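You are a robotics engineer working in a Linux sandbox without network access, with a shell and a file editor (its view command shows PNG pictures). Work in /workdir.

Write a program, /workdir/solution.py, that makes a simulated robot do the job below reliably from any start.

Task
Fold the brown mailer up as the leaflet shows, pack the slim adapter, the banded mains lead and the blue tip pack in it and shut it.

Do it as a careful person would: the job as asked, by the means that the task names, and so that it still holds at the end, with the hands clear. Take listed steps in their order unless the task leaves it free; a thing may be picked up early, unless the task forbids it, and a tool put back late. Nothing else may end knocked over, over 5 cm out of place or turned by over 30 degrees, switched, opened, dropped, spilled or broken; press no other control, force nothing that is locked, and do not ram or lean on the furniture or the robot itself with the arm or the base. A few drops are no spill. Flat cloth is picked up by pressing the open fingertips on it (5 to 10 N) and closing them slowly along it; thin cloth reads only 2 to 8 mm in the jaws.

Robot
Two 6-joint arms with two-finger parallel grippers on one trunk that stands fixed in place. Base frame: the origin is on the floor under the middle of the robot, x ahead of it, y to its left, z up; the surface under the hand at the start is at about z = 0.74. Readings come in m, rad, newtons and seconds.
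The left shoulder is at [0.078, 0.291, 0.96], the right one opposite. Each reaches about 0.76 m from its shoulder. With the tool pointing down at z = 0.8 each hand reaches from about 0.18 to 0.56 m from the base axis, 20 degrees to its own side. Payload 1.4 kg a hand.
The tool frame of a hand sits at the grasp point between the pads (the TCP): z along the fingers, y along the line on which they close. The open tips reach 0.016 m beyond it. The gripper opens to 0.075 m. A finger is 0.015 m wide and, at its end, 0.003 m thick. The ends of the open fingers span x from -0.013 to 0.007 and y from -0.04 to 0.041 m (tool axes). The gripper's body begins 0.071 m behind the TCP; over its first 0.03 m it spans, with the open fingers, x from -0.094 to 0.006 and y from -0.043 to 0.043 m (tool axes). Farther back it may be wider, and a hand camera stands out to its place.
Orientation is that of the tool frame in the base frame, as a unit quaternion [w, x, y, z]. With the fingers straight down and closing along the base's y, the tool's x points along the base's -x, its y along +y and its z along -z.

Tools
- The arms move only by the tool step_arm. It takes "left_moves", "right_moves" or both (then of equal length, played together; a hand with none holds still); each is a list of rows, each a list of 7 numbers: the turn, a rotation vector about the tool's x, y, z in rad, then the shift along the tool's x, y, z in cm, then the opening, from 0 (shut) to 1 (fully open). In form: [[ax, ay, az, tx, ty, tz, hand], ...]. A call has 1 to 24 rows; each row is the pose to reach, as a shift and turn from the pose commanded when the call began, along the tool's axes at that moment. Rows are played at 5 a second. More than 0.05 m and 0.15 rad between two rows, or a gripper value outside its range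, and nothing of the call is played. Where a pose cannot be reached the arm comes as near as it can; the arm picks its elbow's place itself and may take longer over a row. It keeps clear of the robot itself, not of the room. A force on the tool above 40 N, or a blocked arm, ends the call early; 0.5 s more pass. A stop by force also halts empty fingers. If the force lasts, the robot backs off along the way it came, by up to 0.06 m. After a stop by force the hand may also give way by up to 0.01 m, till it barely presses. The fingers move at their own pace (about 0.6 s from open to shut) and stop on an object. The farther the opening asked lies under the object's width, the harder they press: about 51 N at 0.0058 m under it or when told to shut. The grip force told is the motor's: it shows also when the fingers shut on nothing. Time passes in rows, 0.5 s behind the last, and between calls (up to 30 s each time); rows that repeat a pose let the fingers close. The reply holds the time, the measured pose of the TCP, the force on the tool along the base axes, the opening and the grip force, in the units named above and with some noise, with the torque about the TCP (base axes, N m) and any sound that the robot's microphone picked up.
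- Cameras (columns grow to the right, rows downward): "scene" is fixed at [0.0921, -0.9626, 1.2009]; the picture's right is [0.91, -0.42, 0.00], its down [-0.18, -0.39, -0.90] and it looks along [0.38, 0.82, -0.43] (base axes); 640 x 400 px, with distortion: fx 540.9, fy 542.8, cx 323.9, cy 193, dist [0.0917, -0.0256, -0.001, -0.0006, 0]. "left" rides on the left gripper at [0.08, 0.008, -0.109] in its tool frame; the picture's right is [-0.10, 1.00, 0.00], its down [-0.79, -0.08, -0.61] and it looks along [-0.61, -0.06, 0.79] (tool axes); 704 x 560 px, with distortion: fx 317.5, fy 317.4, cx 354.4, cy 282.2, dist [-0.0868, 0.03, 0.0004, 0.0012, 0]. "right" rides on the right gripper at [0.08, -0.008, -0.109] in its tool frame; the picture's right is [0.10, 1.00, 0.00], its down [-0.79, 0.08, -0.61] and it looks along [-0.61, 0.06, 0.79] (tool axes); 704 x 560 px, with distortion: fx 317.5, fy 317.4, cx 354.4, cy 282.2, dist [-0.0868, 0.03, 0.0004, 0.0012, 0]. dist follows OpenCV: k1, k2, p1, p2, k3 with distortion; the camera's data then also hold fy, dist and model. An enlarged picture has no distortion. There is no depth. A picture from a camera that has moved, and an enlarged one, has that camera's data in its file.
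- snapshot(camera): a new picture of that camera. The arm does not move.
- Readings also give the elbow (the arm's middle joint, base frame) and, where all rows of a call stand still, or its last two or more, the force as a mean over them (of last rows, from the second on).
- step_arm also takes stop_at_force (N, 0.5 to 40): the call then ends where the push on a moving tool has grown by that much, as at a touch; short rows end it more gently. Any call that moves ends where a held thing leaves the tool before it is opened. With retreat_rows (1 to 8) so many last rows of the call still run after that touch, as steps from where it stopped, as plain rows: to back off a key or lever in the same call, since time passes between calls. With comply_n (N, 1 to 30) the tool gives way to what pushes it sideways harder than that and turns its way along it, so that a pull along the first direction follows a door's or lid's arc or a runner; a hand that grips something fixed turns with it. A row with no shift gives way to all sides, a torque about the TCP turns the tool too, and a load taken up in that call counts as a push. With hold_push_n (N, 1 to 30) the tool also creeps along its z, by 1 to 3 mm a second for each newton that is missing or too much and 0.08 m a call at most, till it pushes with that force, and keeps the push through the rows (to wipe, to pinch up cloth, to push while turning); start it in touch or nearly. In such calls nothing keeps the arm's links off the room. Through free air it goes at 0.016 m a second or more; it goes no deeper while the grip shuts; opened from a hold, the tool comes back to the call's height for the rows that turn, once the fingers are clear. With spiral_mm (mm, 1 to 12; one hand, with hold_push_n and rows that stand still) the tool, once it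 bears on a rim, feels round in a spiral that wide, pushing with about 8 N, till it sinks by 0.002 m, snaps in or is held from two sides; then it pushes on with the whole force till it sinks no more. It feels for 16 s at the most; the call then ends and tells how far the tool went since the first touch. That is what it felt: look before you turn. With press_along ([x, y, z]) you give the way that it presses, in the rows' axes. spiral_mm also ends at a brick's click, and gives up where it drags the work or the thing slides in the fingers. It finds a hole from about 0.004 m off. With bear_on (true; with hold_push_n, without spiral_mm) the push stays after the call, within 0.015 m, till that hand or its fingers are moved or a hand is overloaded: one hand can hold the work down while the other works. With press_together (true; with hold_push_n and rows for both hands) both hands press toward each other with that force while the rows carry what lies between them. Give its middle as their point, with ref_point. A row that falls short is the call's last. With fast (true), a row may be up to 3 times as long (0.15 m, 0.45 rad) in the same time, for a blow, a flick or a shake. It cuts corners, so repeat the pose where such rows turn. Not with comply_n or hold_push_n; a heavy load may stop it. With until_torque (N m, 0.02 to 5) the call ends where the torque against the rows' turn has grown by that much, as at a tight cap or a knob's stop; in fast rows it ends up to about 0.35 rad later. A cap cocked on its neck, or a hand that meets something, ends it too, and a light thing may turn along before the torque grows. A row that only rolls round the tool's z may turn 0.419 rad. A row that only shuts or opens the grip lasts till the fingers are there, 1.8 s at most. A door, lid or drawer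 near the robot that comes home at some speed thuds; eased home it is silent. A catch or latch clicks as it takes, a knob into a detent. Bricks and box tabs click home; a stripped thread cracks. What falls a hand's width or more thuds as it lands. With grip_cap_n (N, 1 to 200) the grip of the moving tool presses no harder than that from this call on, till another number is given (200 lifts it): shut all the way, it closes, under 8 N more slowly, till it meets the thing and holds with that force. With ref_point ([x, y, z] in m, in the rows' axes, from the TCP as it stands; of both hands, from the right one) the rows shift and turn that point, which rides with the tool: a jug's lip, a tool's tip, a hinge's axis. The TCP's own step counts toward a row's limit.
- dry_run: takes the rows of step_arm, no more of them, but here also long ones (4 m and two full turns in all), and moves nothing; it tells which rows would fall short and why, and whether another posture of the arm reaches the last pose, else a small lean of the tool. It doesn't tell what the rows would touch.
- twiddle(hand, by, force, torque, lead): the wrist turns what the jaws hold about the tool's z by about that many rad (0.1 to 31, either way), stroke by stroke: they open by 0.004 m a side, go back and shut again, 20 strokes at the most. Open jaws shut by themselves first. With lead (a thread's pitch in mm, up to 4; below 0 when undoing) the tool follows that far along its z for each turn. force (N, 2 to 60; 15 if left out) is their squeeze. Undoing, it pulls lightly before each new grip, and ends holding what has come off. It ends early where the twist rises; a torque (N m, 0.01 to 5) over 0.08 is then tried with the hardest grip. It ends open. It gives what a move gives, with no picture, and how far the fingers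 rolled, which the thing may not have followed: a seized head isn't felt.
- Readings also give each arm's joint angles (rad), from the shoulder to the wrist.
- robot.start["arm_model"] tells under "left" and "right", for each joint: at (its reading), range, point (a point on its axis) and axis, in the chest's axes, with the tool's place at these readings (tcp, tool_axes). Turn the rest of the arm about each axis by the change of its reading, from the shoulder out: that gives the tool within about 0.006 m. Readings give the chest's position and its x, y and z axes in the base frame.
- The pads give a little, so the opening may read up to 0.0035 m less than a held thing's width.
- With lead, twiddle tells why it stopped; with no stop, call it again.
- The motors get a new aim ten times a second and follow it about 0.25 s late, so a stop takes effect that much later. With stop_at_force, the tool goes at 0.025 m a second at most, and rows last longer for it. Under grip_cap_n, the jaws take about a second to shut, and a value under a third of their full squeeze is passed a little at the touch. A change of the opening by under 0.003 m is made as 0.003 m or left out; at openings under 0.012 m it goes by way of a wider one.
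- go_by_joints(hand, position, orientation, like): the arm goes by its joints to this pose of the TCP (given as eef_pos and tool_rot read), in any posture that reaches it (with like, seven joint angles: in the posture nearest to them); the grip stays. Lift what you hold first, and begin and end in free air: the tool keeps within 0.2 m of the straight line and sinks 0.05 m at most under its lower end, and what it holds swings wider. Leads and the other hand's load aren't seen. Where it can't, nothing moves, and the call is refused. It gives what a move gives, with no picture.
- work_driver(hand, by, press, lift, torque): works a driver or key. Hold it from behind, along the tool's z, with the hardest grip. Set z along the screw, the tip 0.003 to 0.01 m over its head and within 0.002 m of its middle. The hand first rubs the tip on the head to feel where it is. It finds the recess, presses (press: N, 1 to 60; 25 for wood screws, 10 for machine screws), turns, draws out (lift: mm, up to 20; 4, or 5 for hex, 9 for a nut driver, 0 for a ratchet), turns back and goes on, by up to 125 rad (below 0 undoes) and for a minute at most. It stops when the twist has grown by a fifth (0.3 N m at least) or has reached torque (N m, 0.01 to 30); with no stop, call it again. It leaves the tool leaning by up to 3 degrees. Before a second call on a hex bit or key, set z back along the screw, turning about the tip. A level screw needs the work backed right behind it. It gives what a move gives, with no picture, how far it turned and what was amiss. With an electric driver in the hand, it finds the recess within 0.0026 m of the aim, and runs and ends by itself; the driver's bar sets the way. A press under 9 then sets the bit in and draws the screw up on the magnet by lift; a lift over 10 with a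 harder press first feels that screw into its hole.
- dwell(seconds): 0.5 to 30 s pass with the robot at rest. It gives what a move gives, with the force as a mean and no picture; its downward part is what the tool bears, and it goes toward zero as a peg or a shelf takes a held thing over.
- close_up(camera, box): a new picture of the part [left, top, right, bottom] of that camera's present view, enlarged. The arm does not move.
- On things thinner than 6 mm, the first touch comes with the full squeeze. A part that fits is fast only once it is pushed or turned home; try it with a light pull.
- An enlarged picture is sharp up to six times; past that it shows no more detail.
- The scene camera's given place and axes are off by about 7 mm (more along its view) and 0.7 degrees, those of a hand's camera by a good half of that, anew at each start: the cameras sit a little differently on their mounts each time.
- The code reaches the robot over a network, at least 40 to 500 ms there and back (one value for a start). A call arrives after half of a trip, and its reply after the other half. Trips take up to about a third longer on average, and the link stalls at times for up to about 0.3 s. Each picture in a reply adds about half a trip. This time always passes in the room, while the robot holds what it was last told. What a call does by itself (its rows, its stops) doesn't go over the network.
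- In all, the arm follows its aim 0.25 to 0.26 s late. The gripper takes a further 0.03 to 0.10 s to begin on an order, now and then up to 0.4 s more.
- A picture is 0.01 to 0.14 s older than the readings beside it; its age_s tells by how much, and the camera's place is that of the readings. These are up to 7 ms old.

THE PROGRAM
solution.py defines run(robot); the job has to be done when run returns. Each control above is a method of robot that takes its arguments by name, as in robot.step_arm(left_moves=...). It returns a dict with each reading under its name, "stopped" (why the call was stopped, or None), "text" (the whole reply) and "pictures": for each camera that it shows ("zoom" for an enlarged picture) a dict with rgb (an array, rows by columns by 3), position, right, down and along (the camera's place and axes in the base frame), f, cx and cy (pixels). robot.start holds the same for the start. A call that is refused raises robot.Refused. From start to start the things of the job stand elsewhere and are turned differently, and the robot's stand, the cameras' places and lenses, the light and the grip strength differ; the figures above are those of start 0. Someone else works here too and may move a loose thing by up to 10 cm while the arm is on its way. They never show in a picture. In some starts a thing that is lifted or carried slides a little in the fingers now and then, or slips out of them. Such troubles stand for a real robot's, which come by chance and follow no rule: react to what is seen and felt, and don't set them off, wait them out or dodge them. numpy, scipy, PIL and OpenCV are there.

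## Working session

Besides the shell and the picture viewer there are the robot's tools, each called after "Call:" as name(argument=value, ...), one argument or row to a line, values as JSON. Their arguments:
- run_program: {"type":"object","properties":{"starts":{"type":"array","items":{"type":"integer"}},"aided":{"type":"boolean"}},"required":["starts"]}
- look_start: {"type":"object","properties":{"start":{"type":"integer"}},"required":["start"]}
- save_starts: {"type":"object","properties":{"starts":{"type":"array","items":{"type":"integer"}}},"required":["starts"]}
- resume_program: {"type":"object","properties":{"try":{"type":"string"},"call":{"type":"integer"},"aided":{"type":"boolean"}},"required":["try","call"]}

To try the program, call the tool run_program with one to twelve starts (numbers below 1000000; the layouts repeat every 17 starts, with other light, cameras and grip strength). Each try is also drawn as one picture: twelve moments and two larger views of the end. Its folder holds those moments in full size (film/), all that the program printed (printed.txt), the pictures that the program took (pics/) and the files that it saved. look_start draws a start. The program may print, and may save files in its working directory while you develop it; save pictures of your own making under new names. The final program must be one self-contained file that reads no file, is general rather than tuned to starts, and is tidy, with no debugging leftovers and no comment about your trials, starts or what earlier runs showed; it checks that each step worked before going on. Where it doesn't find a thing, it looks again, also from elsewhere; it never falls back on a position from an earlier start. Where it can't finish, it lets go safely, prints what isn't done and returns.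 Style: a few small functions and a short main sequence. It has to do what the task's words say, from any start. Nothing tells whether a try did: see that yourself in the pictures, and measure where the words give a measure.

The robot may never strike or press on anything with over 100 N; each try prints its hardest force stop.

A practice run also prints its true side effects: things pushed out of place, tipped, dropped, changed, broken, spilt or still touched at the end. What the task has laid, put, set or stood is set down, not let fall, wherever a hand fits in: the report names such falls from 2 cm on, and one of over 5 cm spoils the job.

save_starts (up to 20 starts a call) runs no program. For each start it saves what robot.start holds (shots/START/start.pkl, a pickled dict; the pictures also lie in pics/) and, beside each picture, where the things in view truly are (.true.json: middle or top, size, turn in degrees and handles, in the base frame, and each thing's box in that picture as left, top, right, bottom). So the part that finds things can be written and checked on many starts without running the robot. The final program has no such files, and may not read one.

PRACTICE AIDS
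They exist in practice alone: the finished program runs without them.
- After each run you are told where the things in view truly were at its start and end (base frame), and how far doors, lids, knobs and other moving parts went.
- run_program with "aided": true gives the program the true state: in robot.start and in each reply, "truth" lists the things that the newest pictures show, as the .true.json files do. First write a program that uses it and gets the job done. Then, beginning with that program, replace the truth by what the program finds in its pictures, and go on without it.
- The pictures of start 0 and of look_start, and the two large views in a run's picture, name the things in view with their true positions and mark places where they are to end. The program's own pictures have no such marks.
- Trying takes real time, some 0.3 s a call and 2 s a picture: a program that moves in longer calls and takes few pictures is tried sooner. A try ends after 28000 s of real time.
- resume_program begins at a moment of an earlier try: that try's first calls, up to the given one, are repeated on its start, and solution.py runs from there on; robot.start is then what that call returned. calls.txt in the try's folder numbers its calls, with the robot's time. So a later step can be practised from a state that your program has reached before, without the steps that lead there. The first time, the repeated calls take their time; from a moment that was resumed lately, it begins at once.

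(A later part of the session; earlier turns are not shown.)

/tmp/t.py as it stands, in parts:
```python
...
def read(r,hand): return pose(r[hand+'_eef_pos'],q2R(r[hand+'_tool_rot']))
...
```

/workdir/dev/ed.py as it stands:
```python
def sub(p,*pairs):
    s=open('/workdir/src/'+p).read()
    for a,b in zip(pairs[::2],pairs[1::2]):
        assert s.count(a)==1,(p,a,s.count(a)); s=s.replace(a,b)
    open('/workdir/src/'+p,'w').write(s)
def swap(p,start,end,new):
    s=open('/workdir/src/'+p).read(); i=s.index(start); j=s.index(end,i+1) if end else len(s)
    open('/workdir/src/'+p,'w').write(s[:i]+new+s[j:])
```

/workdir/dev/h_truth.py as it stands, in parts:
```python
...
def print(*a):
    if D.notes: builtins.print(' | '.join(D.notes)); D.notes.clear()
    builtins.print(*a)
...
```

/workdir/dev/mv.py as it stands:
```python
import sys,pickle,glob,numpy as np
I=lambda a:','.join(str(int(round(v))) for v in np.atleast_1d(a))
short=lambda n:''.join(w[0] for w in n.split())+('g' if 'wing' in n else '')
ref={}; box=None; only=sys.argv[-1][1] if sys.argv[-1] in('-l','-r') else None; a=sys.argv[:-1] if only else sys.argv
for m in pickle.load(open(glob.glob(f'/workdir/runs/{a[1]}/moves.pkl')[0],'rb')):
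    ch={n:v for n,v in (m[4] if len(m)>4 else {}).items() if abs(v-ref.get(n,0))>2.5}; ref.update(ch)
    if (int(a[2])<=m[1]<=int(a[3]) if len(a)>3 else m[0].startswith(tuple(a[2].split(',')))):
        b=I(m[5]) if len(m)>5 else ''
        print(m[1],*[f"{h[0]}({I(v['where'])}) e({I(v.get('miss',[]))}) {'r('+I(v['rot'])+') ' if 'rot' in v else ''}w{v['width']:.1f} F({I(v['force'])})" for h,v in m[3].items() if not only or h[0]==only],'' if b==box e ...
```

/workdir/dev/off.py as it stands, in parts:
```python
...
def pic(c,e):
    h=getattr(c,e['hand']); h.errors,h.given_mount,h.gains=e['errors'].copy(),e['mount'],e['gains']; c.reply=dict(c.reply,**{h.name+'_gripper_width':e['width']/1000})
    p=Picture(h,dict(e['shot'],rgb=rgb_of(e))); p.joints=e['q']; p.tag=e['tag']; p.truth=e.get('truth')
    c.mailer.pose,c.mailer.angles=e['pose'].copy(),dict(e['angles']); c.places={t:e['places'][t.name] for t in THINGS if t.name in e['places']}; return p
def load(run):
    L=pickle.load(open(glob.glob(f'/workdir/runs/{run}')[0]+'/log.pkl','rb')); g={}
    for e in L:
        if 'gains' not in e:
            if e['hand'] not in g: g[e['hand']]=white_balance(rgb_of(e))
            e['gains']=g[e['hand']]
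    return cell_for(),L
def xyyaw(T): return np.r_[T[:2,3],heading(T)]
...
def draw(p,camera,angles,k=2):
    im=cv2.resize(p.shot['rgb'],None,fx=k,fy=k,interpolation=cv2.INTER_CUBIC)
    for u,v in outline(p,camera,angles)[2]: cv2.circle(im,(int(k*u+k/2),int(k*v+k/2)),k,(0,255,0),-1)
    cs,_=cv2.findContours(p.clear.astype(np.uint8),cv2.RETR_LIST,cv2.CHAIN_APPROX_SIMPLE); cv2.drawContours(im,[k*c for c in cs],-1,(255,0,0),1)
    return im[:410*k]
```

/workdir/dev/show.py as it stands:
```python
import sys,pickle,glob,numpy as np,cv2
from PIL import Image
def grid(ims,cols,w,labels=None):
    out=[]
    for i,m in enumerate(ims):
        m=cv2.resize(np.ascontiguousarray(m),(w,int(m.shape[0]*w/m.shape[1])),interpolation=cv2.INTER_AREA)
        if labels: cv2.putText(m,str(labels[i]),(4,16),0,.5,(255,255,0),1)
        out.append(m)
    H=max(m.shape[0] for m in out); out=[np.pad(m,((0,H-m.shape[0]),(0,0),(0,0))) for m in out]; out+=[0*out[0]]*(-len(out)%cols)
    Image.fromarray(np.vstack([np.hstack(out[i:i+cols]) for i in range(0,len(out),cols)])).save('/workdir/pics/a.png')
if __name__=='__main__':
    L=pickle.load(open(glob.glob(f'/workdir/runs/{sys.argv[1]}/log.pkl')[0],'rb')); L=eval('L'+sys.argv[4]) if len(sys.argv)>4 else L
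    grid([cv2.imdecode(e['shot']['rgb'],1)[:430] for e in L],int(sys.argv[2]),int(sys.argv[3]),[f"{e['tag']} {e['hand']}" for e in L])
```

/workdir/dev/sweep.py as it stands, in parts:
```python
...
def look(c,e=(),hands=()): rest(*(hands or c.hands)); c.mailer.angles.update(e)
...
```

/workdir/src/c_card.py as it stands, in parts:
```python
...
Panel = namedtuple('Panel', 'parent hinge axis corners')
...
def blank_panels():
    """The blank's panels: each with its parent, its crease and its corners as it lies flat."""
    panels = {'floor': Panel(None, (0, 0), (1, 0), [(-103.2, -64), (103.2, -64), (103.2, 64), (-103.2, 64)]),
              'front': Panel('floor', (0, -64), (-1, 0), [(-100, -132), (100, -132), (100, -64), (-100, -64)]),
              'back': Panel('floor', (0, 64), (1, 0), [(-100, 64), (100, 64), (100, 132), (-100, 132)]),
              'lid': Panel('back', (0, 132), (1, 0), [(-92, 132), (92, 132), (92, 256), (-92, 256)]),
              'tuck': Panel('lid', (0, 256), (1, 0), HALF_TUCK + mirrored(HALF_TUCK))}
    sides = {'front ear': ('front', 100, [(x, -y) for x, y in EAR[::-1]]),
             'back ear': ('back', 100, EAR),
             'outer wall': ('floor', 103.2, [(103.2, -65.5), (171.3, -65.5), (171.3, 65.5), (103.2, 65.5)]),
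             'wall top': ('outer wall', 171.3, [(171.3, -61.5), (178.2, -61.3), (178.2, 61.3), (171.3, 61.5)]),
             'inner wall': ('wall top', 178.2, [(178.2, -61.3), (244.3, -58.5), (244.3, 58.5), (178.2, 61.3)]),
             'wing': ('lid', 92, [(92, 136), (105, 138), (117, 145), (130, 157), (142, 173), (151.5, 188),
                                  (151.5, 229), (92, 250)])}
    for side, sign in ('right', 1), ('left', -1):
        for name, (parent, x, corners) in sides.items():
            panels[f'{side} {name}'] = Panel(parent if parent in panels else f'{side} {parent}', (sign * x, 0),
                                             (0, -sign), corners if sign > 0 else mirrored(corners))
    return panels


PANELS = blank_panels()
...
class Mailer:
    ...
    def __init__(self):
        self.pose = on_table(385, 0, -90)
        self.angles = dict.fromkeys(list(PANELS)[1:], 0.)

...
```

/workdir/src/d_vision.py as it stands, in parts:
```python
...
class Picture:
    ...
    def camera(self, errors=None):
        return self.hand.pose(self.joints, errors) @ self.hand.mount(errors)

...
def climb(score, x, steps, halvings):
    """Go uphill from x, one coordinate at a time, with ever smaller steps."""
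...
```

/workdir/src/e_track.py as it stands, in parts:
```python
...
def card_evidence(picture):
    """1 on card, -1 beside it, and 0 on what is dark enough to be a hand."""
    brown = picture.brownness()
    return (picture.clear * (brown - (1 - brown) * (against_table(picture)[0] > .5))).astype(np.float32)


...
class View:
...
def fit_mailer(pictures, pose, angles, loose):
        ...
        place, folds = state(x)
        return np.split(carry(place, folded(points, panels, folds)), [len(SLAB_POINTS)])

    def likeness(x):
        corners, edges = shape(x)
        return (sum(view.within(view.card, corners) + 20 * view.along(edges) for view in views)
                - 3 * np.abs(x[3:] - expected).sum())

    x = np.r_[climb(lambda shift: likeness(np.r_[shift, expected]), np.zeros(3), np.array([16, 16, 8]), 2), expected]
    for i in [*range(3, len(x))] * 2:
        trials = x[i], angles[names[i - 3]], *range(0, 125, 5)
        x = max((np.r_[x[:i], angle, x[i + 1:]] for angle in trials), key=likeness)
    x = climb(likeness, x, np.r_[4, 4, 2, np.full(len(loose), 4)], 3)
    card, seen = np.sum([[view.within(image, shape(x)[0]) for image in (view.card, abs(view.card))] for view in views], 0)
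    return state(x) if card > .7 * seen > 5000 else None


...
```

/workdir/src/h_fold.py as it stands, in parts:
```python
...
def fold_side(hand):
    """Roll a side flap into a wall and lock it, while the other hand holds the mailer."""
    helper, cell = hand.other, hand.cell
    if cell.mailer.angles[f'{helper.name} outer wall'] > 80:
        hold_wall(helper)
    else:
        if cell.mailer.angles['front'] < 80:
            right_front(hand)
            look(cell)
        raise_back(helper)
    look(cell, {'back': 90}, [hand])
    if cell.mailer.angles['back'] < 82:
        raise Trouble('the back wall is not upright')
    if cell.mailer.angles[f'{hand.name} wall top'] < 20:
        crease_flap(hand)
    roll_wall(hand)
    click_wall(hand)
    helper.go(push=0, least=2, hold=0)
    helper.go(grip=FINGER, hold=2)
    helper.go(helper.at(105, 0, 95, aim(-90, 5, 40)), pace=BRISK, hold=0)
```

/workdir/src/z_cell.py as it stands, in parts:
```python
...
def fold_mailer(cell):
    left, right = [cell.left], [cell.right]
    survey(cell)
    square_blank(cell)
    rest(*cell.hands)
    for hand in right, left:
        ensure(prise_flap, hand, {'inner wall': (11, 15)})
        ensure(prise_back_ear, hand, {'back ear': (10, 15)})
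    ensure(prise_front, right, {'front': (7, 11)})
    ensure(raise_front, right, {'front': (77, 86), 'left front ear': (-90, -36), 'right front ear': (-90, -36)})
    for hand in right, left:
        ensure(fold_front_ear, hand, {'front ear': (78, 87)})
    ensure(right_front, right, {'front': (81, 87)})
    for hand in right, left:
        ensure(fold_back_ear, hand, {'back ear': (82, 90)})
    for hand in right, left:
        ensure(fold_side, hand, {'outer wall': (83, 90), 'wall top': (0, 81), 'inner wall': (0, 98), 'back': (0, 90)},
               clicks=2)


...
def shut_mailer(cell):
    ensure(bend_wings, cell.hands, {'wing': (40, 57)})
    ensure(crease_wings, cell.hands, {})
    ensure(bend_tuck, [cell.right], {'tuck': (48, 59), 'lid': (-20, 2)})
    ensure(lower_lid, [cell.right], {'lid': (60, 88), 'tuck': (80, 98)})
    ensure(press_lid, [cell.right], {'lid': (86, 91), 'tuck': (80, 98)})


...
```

```bash
cd /workdir/dev; python3 mv.py 117_start29 258 280; echo; python3 mv.py 117_start24 280 293 -r; echo;  python3 mv.py 117_start31 6.;  python3 mv.py 117_start30 6.
```

```text
258 l(101,65,55) e(2,1,-1) r(0,0,0) w2.1 F(-6,4,0) [1,-8,0]
259 l(100,66,54) e(1,2,-2) r(0,0,0) w2.1 F(-6,2,5) r(101,59,55) e(2,-5,0) r(-1,0,0) w2.1 F(1,1,0) 
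260 r(98,65,60) e(-1,1,5) r(0,0,0) w37.0 F(1,1,0) 
261 r(153,0,122) e(2,9,1) r(2,-1,-2) w37.0 F(-1,1,-2) 
262 l(99,24,46) e(0,-2,6) r(0,0,-1) w2.1 F(-3,0,12) [1,-7,0] b89
263 l(99,20,39) e(0,-6,0) r(-1,1,-1) w2.1 F(-6,3,23) 
264 r(176,-54,201) e(0,2,2) r(0,0,0) w75.0 F(-4,-2,-2) 
266 r(258,-25,58) e(2,0,-2) r(-1,0,-1) w23.8 F(-3,3,1) [3,-4,0]
267 r(245,-24,15) e(2,2,-2) r(0,0,0) w23.8 F(0,-1,2) 
268 r(235,-26,16) e() w23.8 F(-2,2,0) 
269 l(95,29,47) e(0,0,1) r(0,0,0) w2.1 F(-2,2,1) r(234,-26,16) e(0,0,0) r(0,0,0) w23.8 F(-2,2,1) 
270 l(95,29,47) e(0,1,1) r(0,0,0) w22.0 F(-1,1,1) r(230,-26,23) e(-4,0,7) r(-1,2,0) w43.5 F(-2,2,3) [3,-3,0] b39
271 l(90,1,116) e(-3,1,-2) r(-1,0,1) w22.0 F(0,1,-2)  f86
272 r(272,-29,103) e(4,3,-1) r(0,0,0) w43.9 F(0,1,-3) [4,3,0]
273 l(182,-45,198) e(1,1,-3) r(-1,0,0) w74.9 F(-4,0,-2) r(179,-52,198) e(2,2,-2) r(0,0,1) w74.9 F(-4,-2,-1) [-1,-1,0] f82
274 l(182,-46,197) e(0,0,-3) r(-1,0,1) w74.9 F(-3,0,-2) r(181,-51,198) e(3,1,-2) r(0,-1,0) w74.9 F(-4,-2,-1) 
279 l(43,0,99) e(0,1,-1) r(0,0,0) w0.0 F(-6,3,0) r(68,-104,46) e(8,-7,-4) r(-2,-1,-2) w0.0 F(1,2,2) [1,-39,0]
280 l(37,-13,22) e(2,-4,0) r(-2,0,0) w0.0 F(0,0,0) [4,-39,3] b36

280 r(159,-31,47) e(5,-6,0) r(-1,-1,-1) w2.4 F(1,2,-1) [0,-3,-1] row35 rwt60 riw7
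281 r(153,-27,47) e(-1,-2,0) r(0,0,0) w23.4 F(3,2,-2)  rwt49 riw11
282 r(132,-19,141) e(-6,6,5) r(2,1,0) w23.4 F(0,-2,-2)  rwt45
283 r(200,-20,60) e(2,-9,-10) r(-4,-1,-1) w59.5 F(1,0,0) 
284 r(159,-13,68) e(2,-1,-1) r(0,0,0) w59.5 F(3,-3,-2)  row47 rwt51
285 r(121,-13,75) e(-2,-1,2) r(0,0,1) w59.5 F(2,-2,-2)  row66 rwt57 riw15
286 r(101,-13,77) e(-2,-1,3) r(0,0,0) w59.8 F(4,-3,-1) [0,-3,-2] row76 rwt54
287 r(88,-13,73) e(-1,-1,-2) r(0,0,0) w59.8 F(0,-6,3) [-1,-4,-2] row90 rwt46
288 r(83,-13,65) e(0,-1,-3) r(0,0,0) w57.0 F(0,-1,0)  rwt65
289 r(80,-14,57) e(-1,-2,-3) r(0,0,0) w53.9 F(-1,-2,1)  rwt80 riw22
290 r(80,-14,44) e(-1,-2,-2) r(0,0,1) w47.3 F(-1,-3,2) [-1,-4,-3] rwt98 riw27
291 r(85,-14,35) e(-2,-2,2) r(0,0,0) w34.7 F(-2,-3,4) [-2,-4,-3] riw47
292 r(92,-13,32) e() w21.0 F(-1,-2,5)  rfe90 rwt88 riw76
293 r(93,-11,28) e(-1,0,3) r(0,0,0) w24.5 F(-4,-2,6) [-1,-4,-2] rbe90 rwt94 riw68

121 r(65,-104,19) e(5,-3,-2) r(-1,-1,0) w75.1 F(-1,0,0) [0,-1,0]
122 r(62,-101,5) e(2,-1,7) r(0,-1,0) w74.9 F(1,-1,10) 
123 r(63,-102,3) e(3,-2,5) r(-1,-1,0) w74.7 F(1,-1,26) 
124 r(63,-101,5) e() w67.0 F(-2,0,4) [0,-2,0]
125 l(172,-48,204) e(0,0,0) r(0,0,0) w75.1 F(0,0,0) r(62,-102,6) e(0,-1,1) r(0,0,0) w54.0 F(0,-1,0) [-1,2,0]
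126 l(172,-48,204) e(0,0,0) r(0,0,0) w75.1 F(0,0,0) r(62,-102,6) e(0,-1,1) r(0,0,0) w74.0 F(1,1,0) [-1,5,0]
127 r(66,-98,127) e(-2,4,-1) r(0,1,0) w74.0 F(-1,0,-2) 
128 l(170,-47,200) e(-1,1,0) r(0,0,0) w75.1 F(-1,0,2) r(189,-54,199) e(1,0,-1) r(0,0,0) w74.0 F(-1,0,-2) 
129 l(171,-47,200) e(-1,1,0) r(0,0,0) w75.1 F(0,1,1) r(189,-54,199) e(0,0,-1) r(0,0,0) w74.0 F(-1,1,-3) 
134 r(65,-108,19) e(5,-4,-2) r(-1,-1,0) w74.0 F(1,-1,1) [-1,0,0]
135 r(61,-105,5) e(1,-1,7) r(0,0,0) w74.0 F(2,0,10) 
136 r(62,-106,3) e(2,-2,5) r(-1,0,0) w73.6 F(1,1,24) 
137 r(62,-103,6) e(2,-6,4) r(0,-1,0) w61.6 F(-7,-2,23) [-1,-2,0] f5
138 r(62,-93,21) e(2,0,4) r(0,-1,0) w61.4 F(-6,-3,21)  f35
139 r(62,-98,27) e(2,-5,10) r(-2,0,0) w74.9 F(-7,-3,4)  f11
140 r(60,-104,70) e(1,-5,0) r(-1,-1,0) w75.1 F(3,3,0) [-1,-1,0]
141 l(171,-52,197) e(-1,0,-3) r(0,0,0) w75.1 F(0,1,1) r(190,-59,200) e(1,1,0) r(1,0,0) w75.1 F(-1,0,-2) 
136 r(62,-106,17) e(3,-4,-3) r(-1,-1,0) w74.8 F(1,1,1) [1,-3,0]
137 r(60,-103,4) e(0,-2,6) r(0,0,0) w74.6 F(1,0,10) 
138 r(61,-103,2) e(1,-3,4) r(-1,0,0) w74.4 F(1,2,22) 
139 r(62,-102,5) e(1,-8,3) r(-1,-1,0) w66.0 F(-7,-1,22) [1,-4,0] f6
140 r(62,-93,19) e(2,-3,2) r(0,-1,0) w64.8 F(-7,-2,20)  f36
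141 r(61,-99,27) e(1,-9,9) r(-2,0,-1) w74.6 F(-6,-3,4)  f12
142 r(60,-102,70) e(1,-7,0) r(-2,0,1) w74.8 F(2,2,0) 
143 l(189,-38,204) e(-1,3,4) r(1,0,0) w75.0 F(0,-1,-2) r(172,-45,200) e(1,1,0) r(0,0,0) w74.8 F(0,0,-3) 
```

```bash
cd /workdir/dev; python3 mv.py 117_start33 34 46; python3 mv.py 117_start28 338 350; grep -l "STOP" ../runs/11[4-7]*/printed.txt | head -30; cat off.py; cat t48.py
```

```text
34 l(152,307,16) e(-2,-1,-2) r(0,0,0) w60.0 F(0,0,2) [1,5,1]
36 l(151,308,8) e(-2,0,0) r(0,0,0) w60.0 F(0,0,2) 
37 l(152,308,6) e(-1,0,-2) r(0,0,0) w31.9 F(-2,0,4) 
38 l(152,309,37) e(-1,1,-1) r(0,0,0) w31.9 F(-1,-1,-2) 
39 l(288,303,63) e(0,-3,-3) r(-1,0,-1) w31.9 F(-8,-2,-1) 
40 l(287,306,30) e() w6.5 F(1,-1,2) 
41 l(287,308,21) e(0,2,16) r(0,0,0) w0.0 F(-2,0,10) 
42 l(295,323,23) e(8,17,18) r(4,-2,0) w38.0 F(0,2,10) 
43 l(293,298,111) e(5,1,0) r(0,-2,0) w38.0 F(0,1,-1) 
45 l(226,97,171) e(2,-1,1) r(0,0,2) w74.9 F(3,1,0) 
46 r(275,116,110) e(2,-1,-1) r(0,0,0) w68.0 F(-1,-1,2) 
338 r(100,-12,32) e(-1,-1,12) r(-1,1,-1) w8.7 F(-2,1,19) [-1,-3,-2] rwt70 riw110
339 r(99,-14,31) e(-1,-2,11) r(-1,1,-1) w9.0 F(-4,0,21)  rwt75 riw105
340 r(98,-13,30) e(-4,-1,11) r(-1,3,-1) w10.5 F(-3,-6,17)  rwt80 riw101
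341 r(101,-13,30) e(-6,-1,11) r(-1,3,-1) w15.5 F(-3,-6,18) 
342 r(100,-10,29) e(-1,2,7) r(0,0,-1) w9.2 F(0,2,2) [-1,-2,-2]
343 r(98,-9,28) e(-2,3,6) r(1,1,0) w37.1 F(1,2,1) 
344 r(95,-5,105) e(-5,7,5) r(2,1,0) w37.1 F(-1,1,-4) 
345 l(96,33,46) e(-1,3,7) r(1,1,-2) w2.0 F(-2,3,4) [0,-3,-2]
346 l(96,33,47) e() w37.1 F(-1,0,0) 
347 l(94,34,46) e(-2,1,-1) r(0,0,0) w37.1 F(0,-1,3) r(98,-10,103) e(-2,2,3) r(1,1,0) w37.1 F(0,0,0) 
348 l(94,34,46) e(-2,1,-1) r(1,0,0) w57.1 F(1,0,2) r(98,-10,103) e(-2,2,3) r(1,1,0) w57.1 F(-1,0,0) 
349 l(92,4,110) e(-1,0,-8) r(1,0,0) w57.1 F(0,1,-2) 
350 r(97,-25,141) e(-2,4,4) r(1,0,0) w57.1 F(0,-1,-2) 
../runs/114_start19/printed.txt
../runs/114_start20/printed.txt
../runs/114_start27/printed.txt
../runs/114_start32/printed.txt
../runs/116_start17/printed.txt
../runs/116_start21/printed.txt
../runs/116_start26/printed.txt
../runs/117_start22/printed.txt
../runs/117_start24/printed.txt
../runs/117_start29/printed.txt
../runs/117_start30/printed.txt
../runs/117_start31/printed.txt
../runs/117_start33/printed.txt
"""offline helpers: exec this file to load the program's parts and logged pictures"""
import sys,glob,pickle,time,numpy as np
from show import grid
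np.set_printoptions(precision=2,suppress=True,linewidth=200,legacy='1.25')
exec(''.join(open(f).read() for f in sorted(glob.glob('/workdir/src/[a-z]_*.py'))))
class FakeRobot:
    Refused=RuntimeError
    def __init__(s,start): s.start=start
def cell_for(start=0): return Cell(FakeRobot(pickle.load(open('/workdir/shots/0/start.pkl','rb'))))
def rgb_of(e): return e['shot']['rgb'] if e['shot']['rgb'].ndim==3 else cv2.imdecode(e['shot']['rgb'],1)
def pic(c,e):
    h=getattr(c,e['hand']); h.errors,h.given_mount,h.gains=e['errors'].copy(),e['mount'],e['gains']; c.reply=dict(c.reply,**{h.name+'_gripper_width':e['width']/1000})
    p=Picture(h,dict(e['shot'],rgb=rgb_of(e))); p.joints=e['q']; p.tag=e['tag']; p.truth=e.get('truth')
    c.mailer.pose,c.mailer.angles=e['pose'].copy(),dict(e['angles']); c.places={t:e['places'][t.name] for t in THINGS if t.name in e['places']}; return p
def load(run):
    L=pickle.load(open(glob.glob(f'/workdir/runs/{run}')[0]+'/log.pkl','rb')); g={}
    for e in L:
        if 'gains' not in e:
            if e['hand'] not in g: g[e['hand']]=white_balance(rgb_of(e))
            e['gains']=g[e['hand']]
    return cell_for(),L
def xyyaw(T): return np.r_[T[:2,3],heading(T)]
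def truth_of(e,name):
    t={t['name']:t for t in e['truth']}.get(name); return None if t is None else on_table(*(1000*np.array(t['centre'][:2])),t['yaw'])
def draw(p,camera,angles,k=2):
    im=cv2.resize(p.shot['rgb'],None,fx=k,fy=k,interpolation=cv2.INTER_CUBIC)
    for u,v in outline(p,camera,angles)[2]: cv2.circle(im,(int(k*u+k/2),int(k*v+k/2)),k,(0,255,0),-1)
    cs,_=cv2.findContours(p.clear.astype(np.uint8),cv2.RETR_LIST,cv2.CHAIN_APPROX_SIMPLE); cv2.drawContours(im,[k*c for c in cs],-1,(255,0,0),1)
    return im[:410*k]
exec(open('off.py').read())
ims=[];lab=[]
for a in sys.argv[1:]:
    run,tag,k=a.split(':'); c,L=load(run); E=[e for e in L if e['tag'].startswith(tag)][2*int(k):2*int(k)+2]
    for e in E:
        p=pic(c,e); T,A=e['true']; cam=inv(T)@p.camera(); ims.append(draw(p,cam,A,1)); lab.append(a)
        ims.append(np.dstack([(127+127*card_evidence(p)).astype(np.uint8)]*3)[:410]); lab.append('')
grid(ims,4,352,lab)
```

```bash
cd /workdir/dev; cat > t50.py <<'E'
import sys,pickle,glob,numpy as np
I=lambda a:','.join(str(int(round(v))) for v in np.atleast_1d(a))
for f in sorted(glob.glob('/workdir/runs/11[4-9]_*/moves.pkl')+glob.glob('/workdir/runs/12*/moves.pkl')):
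    M=[m for m in pickle.load(open(f,'rb')) if m[0].startswith(sys.argv[1])]
    out=[]
    for i,m in enumerate(M):
        for h,v in m[3].items():
            if v.get('how',{}).get('least')==3 and len(m[3])==1 and i+2<len(M) and h in M[i+1][3] and h in M[i+2][3]:
                a,b=M[i+1][3][h],M[i+2][3][h]
                out.append(f"e({I(v['miss'])}) F{v['force'][2]:.0f} > e({I(a.get('miss',[]))}) w{a['width']:.0f} F({I(a['force'])}) {M[i+1][4].get(sys.argv[2],0):.0f} > w{b['width']:.0f} {M[i+2][4].get(sys.argv[2],0):.0f}")
    print(f.split('/')[3][4:],' || '.join(out))
E
python3 t50.py 6. front; python3 t50.py 3. 'right back ear'
```

```text
start19 e(2,-2,5) F22 > e(2,-9,4) w64 F(-7,-1,23) 6 > w64 36
start20 e(1,0,6) F24 > e(0,-6,5) w66 F(-8,-2,22) 5 > w64 36
start25 e(1,1,3) F23 > e(1,-3,4) w66 F(-8,-2,21) 8 > w65 37
start26 
start27 e(1,-2,5) F24 > e(1,-6,4) w68 F(-7,-2,23) 6 > w64 36
start32 e(1,-3,4) F23 > e() w64 F(-1,0,3) 0 > w53 1 || e(1,-2,4) F24 > e(0,-5,4) w63 F(-6,-2,22) 5 > w63 35
start17 e(0,-4,4) F25 > e(0,-9,4) w65 F(-6,1,22) 6 > w64 35
start18 e(2,-3,5) F24 > e(3,-8,4) w63 F(-8,0,20) 6 > w62 35
start21 e(1,-2,6) F26 > e(1,-7,5) w67 F(-7,-1,24) 6 > w64 36
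start26 e(3,-2,4) F24 > e(2,-6,5) w66 F(-7,-1,24) 5 > w16 1 || e(4,-2,4) F25 > e(3,-3,5) w64 F(-6,0,24) 4 > w0 0 || e(2,-2,4) F24 > e(2,0,4) w62 F(-6,-1,23) 6 > w62 35
start27 e(1,-3,5) F23 > e(1,-5,4) w67 F(-7,-2,22) 5 > w48 6 || e(2,0,6) F18 > e(2,-3,4) w65 F(-6,-3,23) 10 > w64 39
start32 e(1,-1,5) F24 > e(1,-7,4) w64 F(-6,-1,22) 6 > w64 36
start22 e(0,-1,5) F26 > e(1,-6,5) w64 F(-8,0,23) 6 > w64 35
start23 e(1,-1,5) F24 > e(2,-5,4) w68 F(-5,-1,24) 6 > w64 36
start24 e(1,-2,6) F28 > e(1,-5,5) w66 F(-8,-1,24) 6 > w65 35
start28 e(1,-4,5) F25 > e(1,-7,5) w66 F(-6,-1,22) 6 > w64 36
start29 e(1,-2,7) F27 > e(-2,-6,6) w65 F(-8,-1,25) 5 > w65 35
start30 e(1,-3,4) F22 > e(1,-8,3) w66 F(-7,-1,22) 6 > w65 36
start31 e(3,-2,5) F26 > e() w67 F(-2,0,4) 0 > w54 1 || e(2,-2,5) F24 > e(2,-6,4) w62 F(-7,-2,23) 5 > w61 35
start33 e(5,-3,5) F27 > e(6,-7,5) w65 F(-6,-1,23) 6 > w65 35
start19 e(1,-4,4) F19 > e(6,-5,3) w68 F(-4,-4,18) 7 > w56 37
start20 e(4,0,7) F22 > e(7,-1,7) w68 F(-5,-5,20) 7 > w57 38
start25 e(3,0,5) F20 > e(6,-2,5) w69 F(-3,-4,20) 6 > w40 16
start26 
start27 e(2,-2,5) F21 > e(5,-3,5) w69 F(-5,-4,20) 7 > w56 37
start32 e(4,-3,5) F21 > e(7,-5,5) w66 F(-4,-4,20) 6 > w58 38
start17 e(2,-5,0) F18 > e(2,-4,1) w67 F(-3,-3,18) 6 > w56 36
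start18 e(4,-1,4) F20 > e(7,-2,4) w68 F(-3,-3,18) 7 > w26 6 || e(3,-3,4) F18 > e(3,-5,4) w66 F(-3,-2,18) 12 > w58 45
start21 e(2,-2,5) F19 > e(4,-3,4) w68 F(-3,-4,20) 6 > w58 37
start26 e(4,-2,5) F24 > e(7,-4,5) w65 F(-4,-3,20) 7 > w57 38
start27 e(2,-2,6) F20 > e(6,-4,5) w65 F(-3,-5,21) 6 > w55 37
start32 e(1,-2,5) F20 > e(5,-4,5) w70 F(-3,-4,19) 6 > w36 5 || e(3,-1,5) F20 > e(5,-3,4) w61 F(-2,-4,19) 11 > w57 43
start22 e(1,-2,4) F21 > e(3,-3,4) w69 F(-4,-3,20) 6 > w59 38
start23 e(4,-1,5) F20 > e(7,-3,5) w64 F(-2,-3,20) 7 > w56 38
start24 e(4,-6,5) F23 > e(8,-6,5) w60 F(-4,-3,21) 7 > w55 38
start28 e(1,-5,5) F20 > e(3,-6,4) w69 F(-3,-2,20) 6 > w58 38
start29 e(3,-2,7) F22 > e(8,-2,6) w65 F(-5,-5,21) 6 > w58 38
start30 e(2,-3,4) F19 > e(6,-4,4) w67 F(-3,-3,18) 6 > w40 7 || e(3,-2,4) F20 > e(4,-4,3) w66 F(-2,-3,18) 12 > w56 44
start31 e(3,-1,5) F20 > e(5,-3,5) w70 F(-3,-3,19) 6 > w45 10 || e(3,-2,5) F21 > e(4,-3,4) w63 F(-3,-3,18) 13 > w56 44
start33 e(3,-5,4) F20 > e(6,-6,4) w64 F(-4,-3,20) 7 > w37 8 || e(5,-4,4) F21 > e(5,-5,4) w61 F(-4,-3,19) 13 > w55 45
```

```bash
cd /workdir/dev; ls; cat t42.py; nproc; free -g | head -2
```

```text
a.txt
arm1.py
arm2.py
b.txt
base0.py
base1.py
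cal0.pkl
cal0.py
cal1.py
cal2.py
cal_0.py
cam.py
ed.py
exp.py
fake.py
fit0.py
fr.py
geo.py
h_ped.py
h_stop.py
h_truth.py
harness.py
i_lid_v102.py
i_lid_v110.py
i_lid_v111.py
kfit.py
kin0.py
lay.py
mean.npy
mk.py
mk.sh
mont.py
mv.py
off.py
pnp.py
show.py
showmean.py
sw2.py
sweep.py
t1.py
t10.py
t11.py
t12.py
t13.py
t14.py
t15.py
t16.py
t17.py
t18.py
t19.py
t2.py
t20.py
t21.py
t22.py
t23.py
t24.py
t25.py
t26.py
t27.py
t28.py
t3.py
t30.py
t31.py
t32.py
t33.py
t34.py
t35.py
t36.py
t37.py
t38.py
t39.py
t4.py
t40.py
t41.py
t42.py
t43.py
t44.py
t45.py
t46.py
t47.py
t48.py
t49.py
t5.py
t50.py
t6.py
t7.py
t8.py
t9.py
tops.py
import sys,pickle,glob,numpy as np
for run in sys.argv[1:]:
    print(run)
    for m in pickle.load(open(glob.glob(f'/workdir/runs/{run}/moves.pkl')[0],'rb')):
        if not m[0].startswith(('20.','21.')) or 'right' not in m[3]: continue
        A=m[4]; v=m[3]['right']
        if 'lid' not in A or 'tuck' not in A: continue
        th,ph=A['lid'],A['tuck']; r=np.radians
        tip=np.array(v['where'][1:])-[v['width']/2+m[5][1],0]; cr=np.array([62.5-124*np.sin(r(th)),69.5+124*np.cos(r(th))]); u=np.array([-np.sin(r(th+ph)),np.cos(r(th+ph))]); d=tip-cr
        if abs(d@[u[1],-u[0]])<16 or m[0].startswith('20.'): print(f"  {m[1]} lid {th:.1f} tuck {ph:.1f} s {d@u:.0f} n {d@[u[1],-u[0]]:.0f} w{v['width']:.0f} box {m[5][1]:.0f}")
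2
               total        used        free      shared  buff/cache   available
Mem:               3           0           3           0           0           3
```

```bash
cd /workdir; cp src/e_track.py dev/e_track_v117.py; python3 - <<'E'
exec(open('dev/ed.py').read())
swap('e_track.py',"    x = np.r_[climb(lambda shift","    x = climb(likeness, x, np.r_[4",'''    def shifted(x):
        return np.r_[climb(lambda shift: likeness(np.r_[shift, x[3:]]), x[:3], np.array([16, 16, 8]), 2), x[3:]]

    def refolded(x):
        for i in [*range(3, len(x))] * 2:
            trials = x[i], angles[names[i - 3]], *range(0, 125, 5)
            x = max((np.r_[x[:i], angle, x[i + 1:]] for angle in trials), key=likeness)
        return x

    x = np.r_[0, 0, 0, expected]
    x = max(refolded(shifted(x)), shifted(refolded(x)), key=likeness)
''')
E
sed -n '/^def fit_mailer/,/^def look/p' src/e_track.py
cat > dev/t51.py <<'E'
exec(open('off.py').read())
import itertools
new=fit_mailer
ns=dict(globals()); exec(open('e_track_v117.py').read(),ns); old=ns['fit_mailer']
steps={}
class H:
    def __init__(s,n): s.name=n
class C: left=H('left'); right=H('right'); hands=(left,right)
rec=[]
survey=square_blank=lambda c:None; rest=lambda *a:None
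ensure=lambda a,hands,cr,clicks=0: steps.__setitem__(a.__name__+':'+''.join(h.name[0] for h in hands),{(n if n in PANELS else f'{h.name} {n}'):p[1] for h in hands for n,p in cr.items()})
fold_mailer(C); shut_mailer(C)
I=lambda a:','.join(str(int(round(v))) for v in np.atleast_1d(a))
short=lambda n:''.join(w[0] for w in n.split())+('g' if 'wing' in n else '')
for run in sys.argv[2:]:
    c,L=load(run); print(run)
    for key,g in itertools.groupby([e for e in L if 'true' in e],lambda e:id(e['true'][0])):
        g=list(g); tag=g[0]['tag']
        if not tag.startswith(tuple(sys.argv[1].split(','))): continue
        single=len({e['hand'] for e in g})==1; g=g[:1] if single else g[:2]
        ex={'back':90} if single else dict(steps.get(tag.split('.')[1],{})); ex.setdefault('front',g[0]['angles']['front'])
        P=[pic(c,e) for e in g]; T,A=g[0]['true']; out=[]; tt=[]
        for f in old,new:
            t=time.time(); r=f(P,g[0]['pose'],g[0]['angles'],ex); tt.append(time.time()-t)
            out.append('None' if r is None else I(xyyaw(inv(T)@r[0]))+' '+' '.join(f'{short(k)}{r[1][k]:.0f}' for k in ex))
        if out[0]!=out[1]: print(' ',tag,g[0]['call'],'true',' '.join(f'{short(k)}{A[k]:.0f}' for k in ex),'| old',out[0],'| new',out[1],f'{tt[0]:.1f} {tt[1]:.1f}s')
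E
cd dev; timeout 570 python3 t51.py "" 117_start29 116_start17
```

```text
def fit_mailer(pictures, pose, angles, loose):
    """The pose and the loose creases' angles that fit the pictures best; None if they don't show the mailer.

    `angles` are those from before; `loose` gives those that are now expected.
    """
    views, names = [View(picture) for picture in pictures], list(loose)
    rims = np.isin(RIM_PANEL, [list(PANELS).index(name) for name in loose])
    points, panels = np.r_[SLAB_POINTS, RIM_POINTS[rims]], np.r_[SLAB_PANEL, RIM_PANEL[rims]]
    expected = np.array(list(loose.values()), float)

    def state(x):
        return pose @ frame((*x[:2], 0), turn(Z, x[2])), {**angles, **dict(zip(loose, x[3:]))}

    def shape(x):
        place, folds = state(x)
        return np.split(carry(place, folded(points, panels, folds)), [len(SLAB_POINTS)])

    def likeness(x):
        corners, edges = shape(x)
        return (sum(view.within(view.card, corners) + 20 * view.along(edges) for view in views)
                - 3 * np.abs(x[3:] - expected).sum())

    def shifted(x):
        return np.r_[climb(lambda shift: likeness(np.r_[shift, x[3:]]), x[:3], np.array([16, 16, 8]), 2), x[3:]]

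    def refolded(x):
        for i in [*range(3, len(x))] * 2:
            trials = x[i], angles[names[i - 3]], *range(0, 125, 5)
            x = max((np.r_[x[:i], angle, x[i + 1:]] for angle in trials), key=likeness)
        return x

    x = np.r_[0, 0, 0, expected]
    x = max(refolded(shifted(x)), shifted(refolded(x)), key=likeness)
    x = climb(likeness, x, np.r_[4, 4, 2, np.full(len(loose), 4)], 3)
    card, seen = np.sum([[view.within(image, shape(x)[0]) for image in (view.card, abs(view.card))] for view in views], 0)
    return state(x) if card > .7 * seen > 5000 else None


def look(cell, expected=(), hands=()):
117_start29
  7.raise_front:r 135 true f41 lfe0 rfe0 | old -1,1,0 f40 lfe0 rfe-0 | new -1,2,0 f40 lfe-1 rfe0 1.0 1.2s
  13.fold_side:r 305 true row0 rwt-1 riw14 b12 f88 | old -1,6,0 row2 rwt0 riw20 b-1 f82 | new -1,6,0 row2 rwt3 riw18 b-1 f82 1.5 2.4s
116_start17
  7.raise_front:r 163 true f45 lfe0 rfe0 | old 1,1,0 f44 lfe0 rfe-0 | new 0,2,0 f44 lfe0 rfe-1 0.7 1.2s
```

```bash
cd /workdir/dev; cat > t52.py <<'E'
exec(open('off.py').read())
c,L=load(sys.argv[1]); ims=[];lab=[]
for e in L:
    if 'true' in e and int(sys.argv[2])<=e['call']<=int(sys.argv[3]):
        p=pic(c,e); T,A=e['true']; cam=inv(T)@p.camera(); ims.append(draw(p,cam,A,1)); lab.append(str(e['call']))
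        ims.append(np.dstack([(127+127*card_evidence(p)).astype(np.uint8)]*3)[:410]); lab.append('')
        print(e['call'],xyyaw(inv(T)@e['pose']),{k:round(v) for k,v in A.items() if abs(v-e['angles'][k])>5})
grid(ims,4,400,lab)
E
python3 t52.py 117_start29 270 300
```

```text
275 [0.97 0.5  0.25] {'back': 37}
276 [0.97 0.5  0.25] {'back': 37}
288 [-3.79 35.18 -6.93] {'front': 88, 'back': 18, 'right wall top': -1, 'right inner wall': 14}
289 [-3.79 35.18 -6.93] {'front': 88, 'back': 18, 'right wall top': -1, 'right inner wall': 14}
294 [-0.67 11.13 -0.18] {'front': 88, 'back': 18, 'right wall top': -1, 'right inner wall': 14}
295 [-0.67 11.13 -0.18] {'front': 88, 'back': 18, 'right wall top': -1, 'right inner wall': 14}
```

View /workdir/pics/a.png

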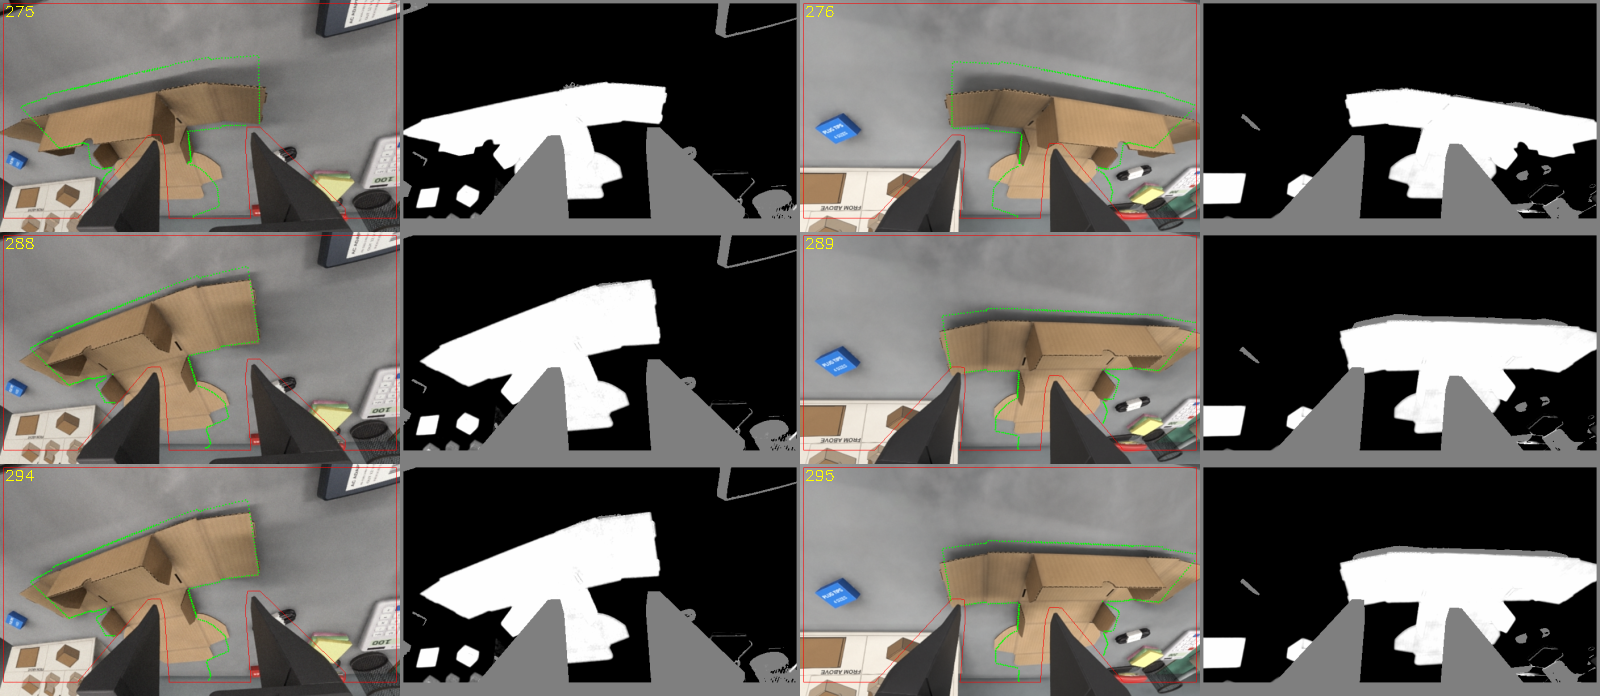

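```bash
cd /workdir; python3 - <<'E'
exec(open('dev/ed.py').read())
sub('c_card.py',"""'floor': Panel(None, (0, 0), (1, 0), [(-103.2""","""'floor': Panel(None, (0, 64), (-1, 0), [(-103.2""","""'back': Panel('floor', (0, 64)""","""'back': Panel(None, (0, 64)""",
 '''    """The blank's panels: each with its parent, its crease and its corners as it lies flat."""''',
 '''    """The blank's panels: each with its parent, its crease and its corners as it lies flat.

    Floor and back wall both hinge on the table, since a half-folded mailer can rock back onto its lid.
    """''',"dict.fromkeys(list(PANELS)[1:], 0.)","dict.fromkeys(PANELS, 0.)")
sub('h_fold.py',"look(cell, {'back': 90}, [hand])","look(cell, {'back': 90, 'floor': 0}, [hand])")
sub('z_cell.py',"""        ensure(fold_side, hand, {'outer wall': (83, 90), 'wall top': (0, 81), 'inner wall': (0, 98), 'back': (0, 90)},
               clicks=2)""","""        ensure(fold_side, hand, {'outer wall': (83, 90), 'wall top': (0, 81), 'inner wall': (0, 98), 'back': (82, 90),
                                 'floor': (-90, 0)}, clicks=2)""")
s=open('dev/t51.py').read().replace("ex={'back':90} if","ex={'back':90,'floor':0} if").replace("g[0]['angles'],ex)","{'floor':0,**g[0]['angles']},ex)").replace("{A[k]:.0f}","{A.get(k,0):.0f}").replace("if out[0]!=out[1]: print","print")
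open('dev/t51.py','w').write(s)
E
cd dev; timeout 570 python3 t51.py "13.,14." 117_start29 116_start17 116_start27; python3 - <<'E'
import pickle
print([(m[1],m[6]) for m in pickle.load(open('/workdir/runs/117_start29/moves.pkl','rb')) if 266<m[1]<330])
E
```

```text
117_start29
  13.fold_side:r 265 true b89 f0 f88 | old -3,3,0 b89 f0 f87 | new -3,3,0 b89 f0 f87 0.7 1.0s
  13.fold_side:r 275 true row-0 rwt-2 riw14 b37 f0 f82 | old 0,39,0 row2 rwt4 riw22 b-9 f0 f70 | new 1,-1,0 row2 rwt-0 riw10 b-2 f30 f96 1.8 2.9s
  13.fold_side:r 288 true row0 rwt-1 riw14 b18 f0 f88 | old 1,2,0 row-3 rwt6 riw18 b0 f14 f66 | new 1,2,0 row-3 rwt6 riw18 b0 f14 f66 2.0 3.3s
  13.fold_side:r 294 true row0 rwt-1 riw14 b18 f0 f88 | old 0,-1,0 row-3 rwt7 riw16 b0 f16 f91 | new 0,-1,0 row-3 rwt7 riw16 b0 f16 f91 2.2 3.1s
  13.fold_side:r 305 true row0 rwt-1 riw14 b12 f0 f88 | old 0,2,0 row-3 rwt6 riw18 b0 f8 f72 | new 1,2,0 row-4 rwt4 riw20 b0 f9 f72 2.0 3.0s
  13.fold_side:r 321 true b79 f0 f86 | old 0,3,0 b80 f0 f86 | new 0,3,0 b80 f0 f86 0.6 1.0s
  13.fold_side:r 327 true row0 rwt-1 riw14 b25 f0 f84 | old 0,-4,0 row-0 rwt6 riw9 b0 f22 f60 | new 0,-5,0 row2 rwt3 riw6 b0 f23 f86 3.0 3.1s
  13.fold_side:r 343 true b92 f0 f86 | old -1,1,0 b90 f0 f86 | new -1,1,0 b90 f0 f86 0.6 1.0s
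  13.fold_side:r 379 true row90 rwt81 riw99 b91 f0 f86 | old 1,4,0 row90 rwt69 riw99 b90 f-1 f88 | new 1,4,0 row90 rwt69 riw99 b90 f-1 f88 1.8 3.0s
  14.fold_side:l 386 true b91 f0 f88 | old -1,1,0 b90 f0 f87 | new -1,1,0 b90 f0 f87 0.6 0.9s
  14.fold_side:l 422 true low90 lwt81 liw98 b90 f0 f88 | old 0,5,0 low90 lwt73 liw86 b90 f-2 f89 | new 0,5,0 low90 lwt73 liw86 b90 f-2 f89 2.5 3.6s
116_start17
  13.fold_side:r 309 true b86 f0 f87 | old -1,6,0 b87 f0 f85 | new -1,6,0 b87 f0 f85 0.6 0.6s
  13.fold_side:r 347 true row90 rwt80 riw100 b88 f0 f88 | old 0,5,0 row90 rwt66 riw95 b90 f-1 f88 | new 0,5,0 row90 rwt66 riw95 b90 f-1 f88 1.6 2.3s
  14.fold_side:l 356 true b89 f0 f88 | old 0,1,0 b88 f0 f88 | new 0,1,0 b88 f0 f88 0.5 0.9s
  14.fold_side:l 393 true low90 lwt82 liw98 b88 f0 f88 | old 0,5,-1 low90 lwt67 liw98 b90 f-0 f88 | new 0,5,-1 low90 lwt67 liw98 b90 f-0 f88 1.3 2.0s
116_start27
  13.fold_side:r 319 true b88 f0 f87 | old -2,3,0 b88 f0 f86 | new -2,3,0 b88 f0 f86 0.6 0.9s
  13.fold_side:r 355 true row90 rwt80 riw99 b89 f0 f86 | old 0,3,0 row90 rwt81 riw75 b90 f-0 f88 | new 0,3,0 row90 rwt81 riw75 b90 f-0 f88 1.5 1.9s
  14.fold_side:l 362 true b90 f0 f88 | old 0,0,0 b90 f0 f88 | new 0,0,0 b90 f0 f88 0.4 0.6s
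  14.fold_side:l 398 true low90 lwt82 liw97 b90 f0 f88 | old 0,3,0 low90 lwt59 liw110 b90 f-0 f89 | new 0,3,0 low90 lwt59 liw110 b90 f-0 f89 1.1 1.9s
[(267, 0), (268, 0), (269, 0), (270, 17), (271, 17), (272, 30), (273, 36), (274, 36), (279, 36), (280, 24), (281, 16), (282, 0), (283, 0), (284, 0), (285, 0), (286, 18), (287, 18), (290, 18), (291, 18), (292, 18), (293, 18), (296, 18), (297, 10), (298, 2), (299, 0), (300, 0), (301, 0), (302, 0), (303, 12), (304, 12), (307, 12), (308, 12), (309, 13), (310, 13), (311, 0), (312, 0), (313, 0), (314, 0), (315, 0), (316, 0), (317, 0), (318, 0), (319, 0), (320, 0), (322, 0), (323, 19), (324, 24), (325, 24), (326, 24), (329, 24)]
```

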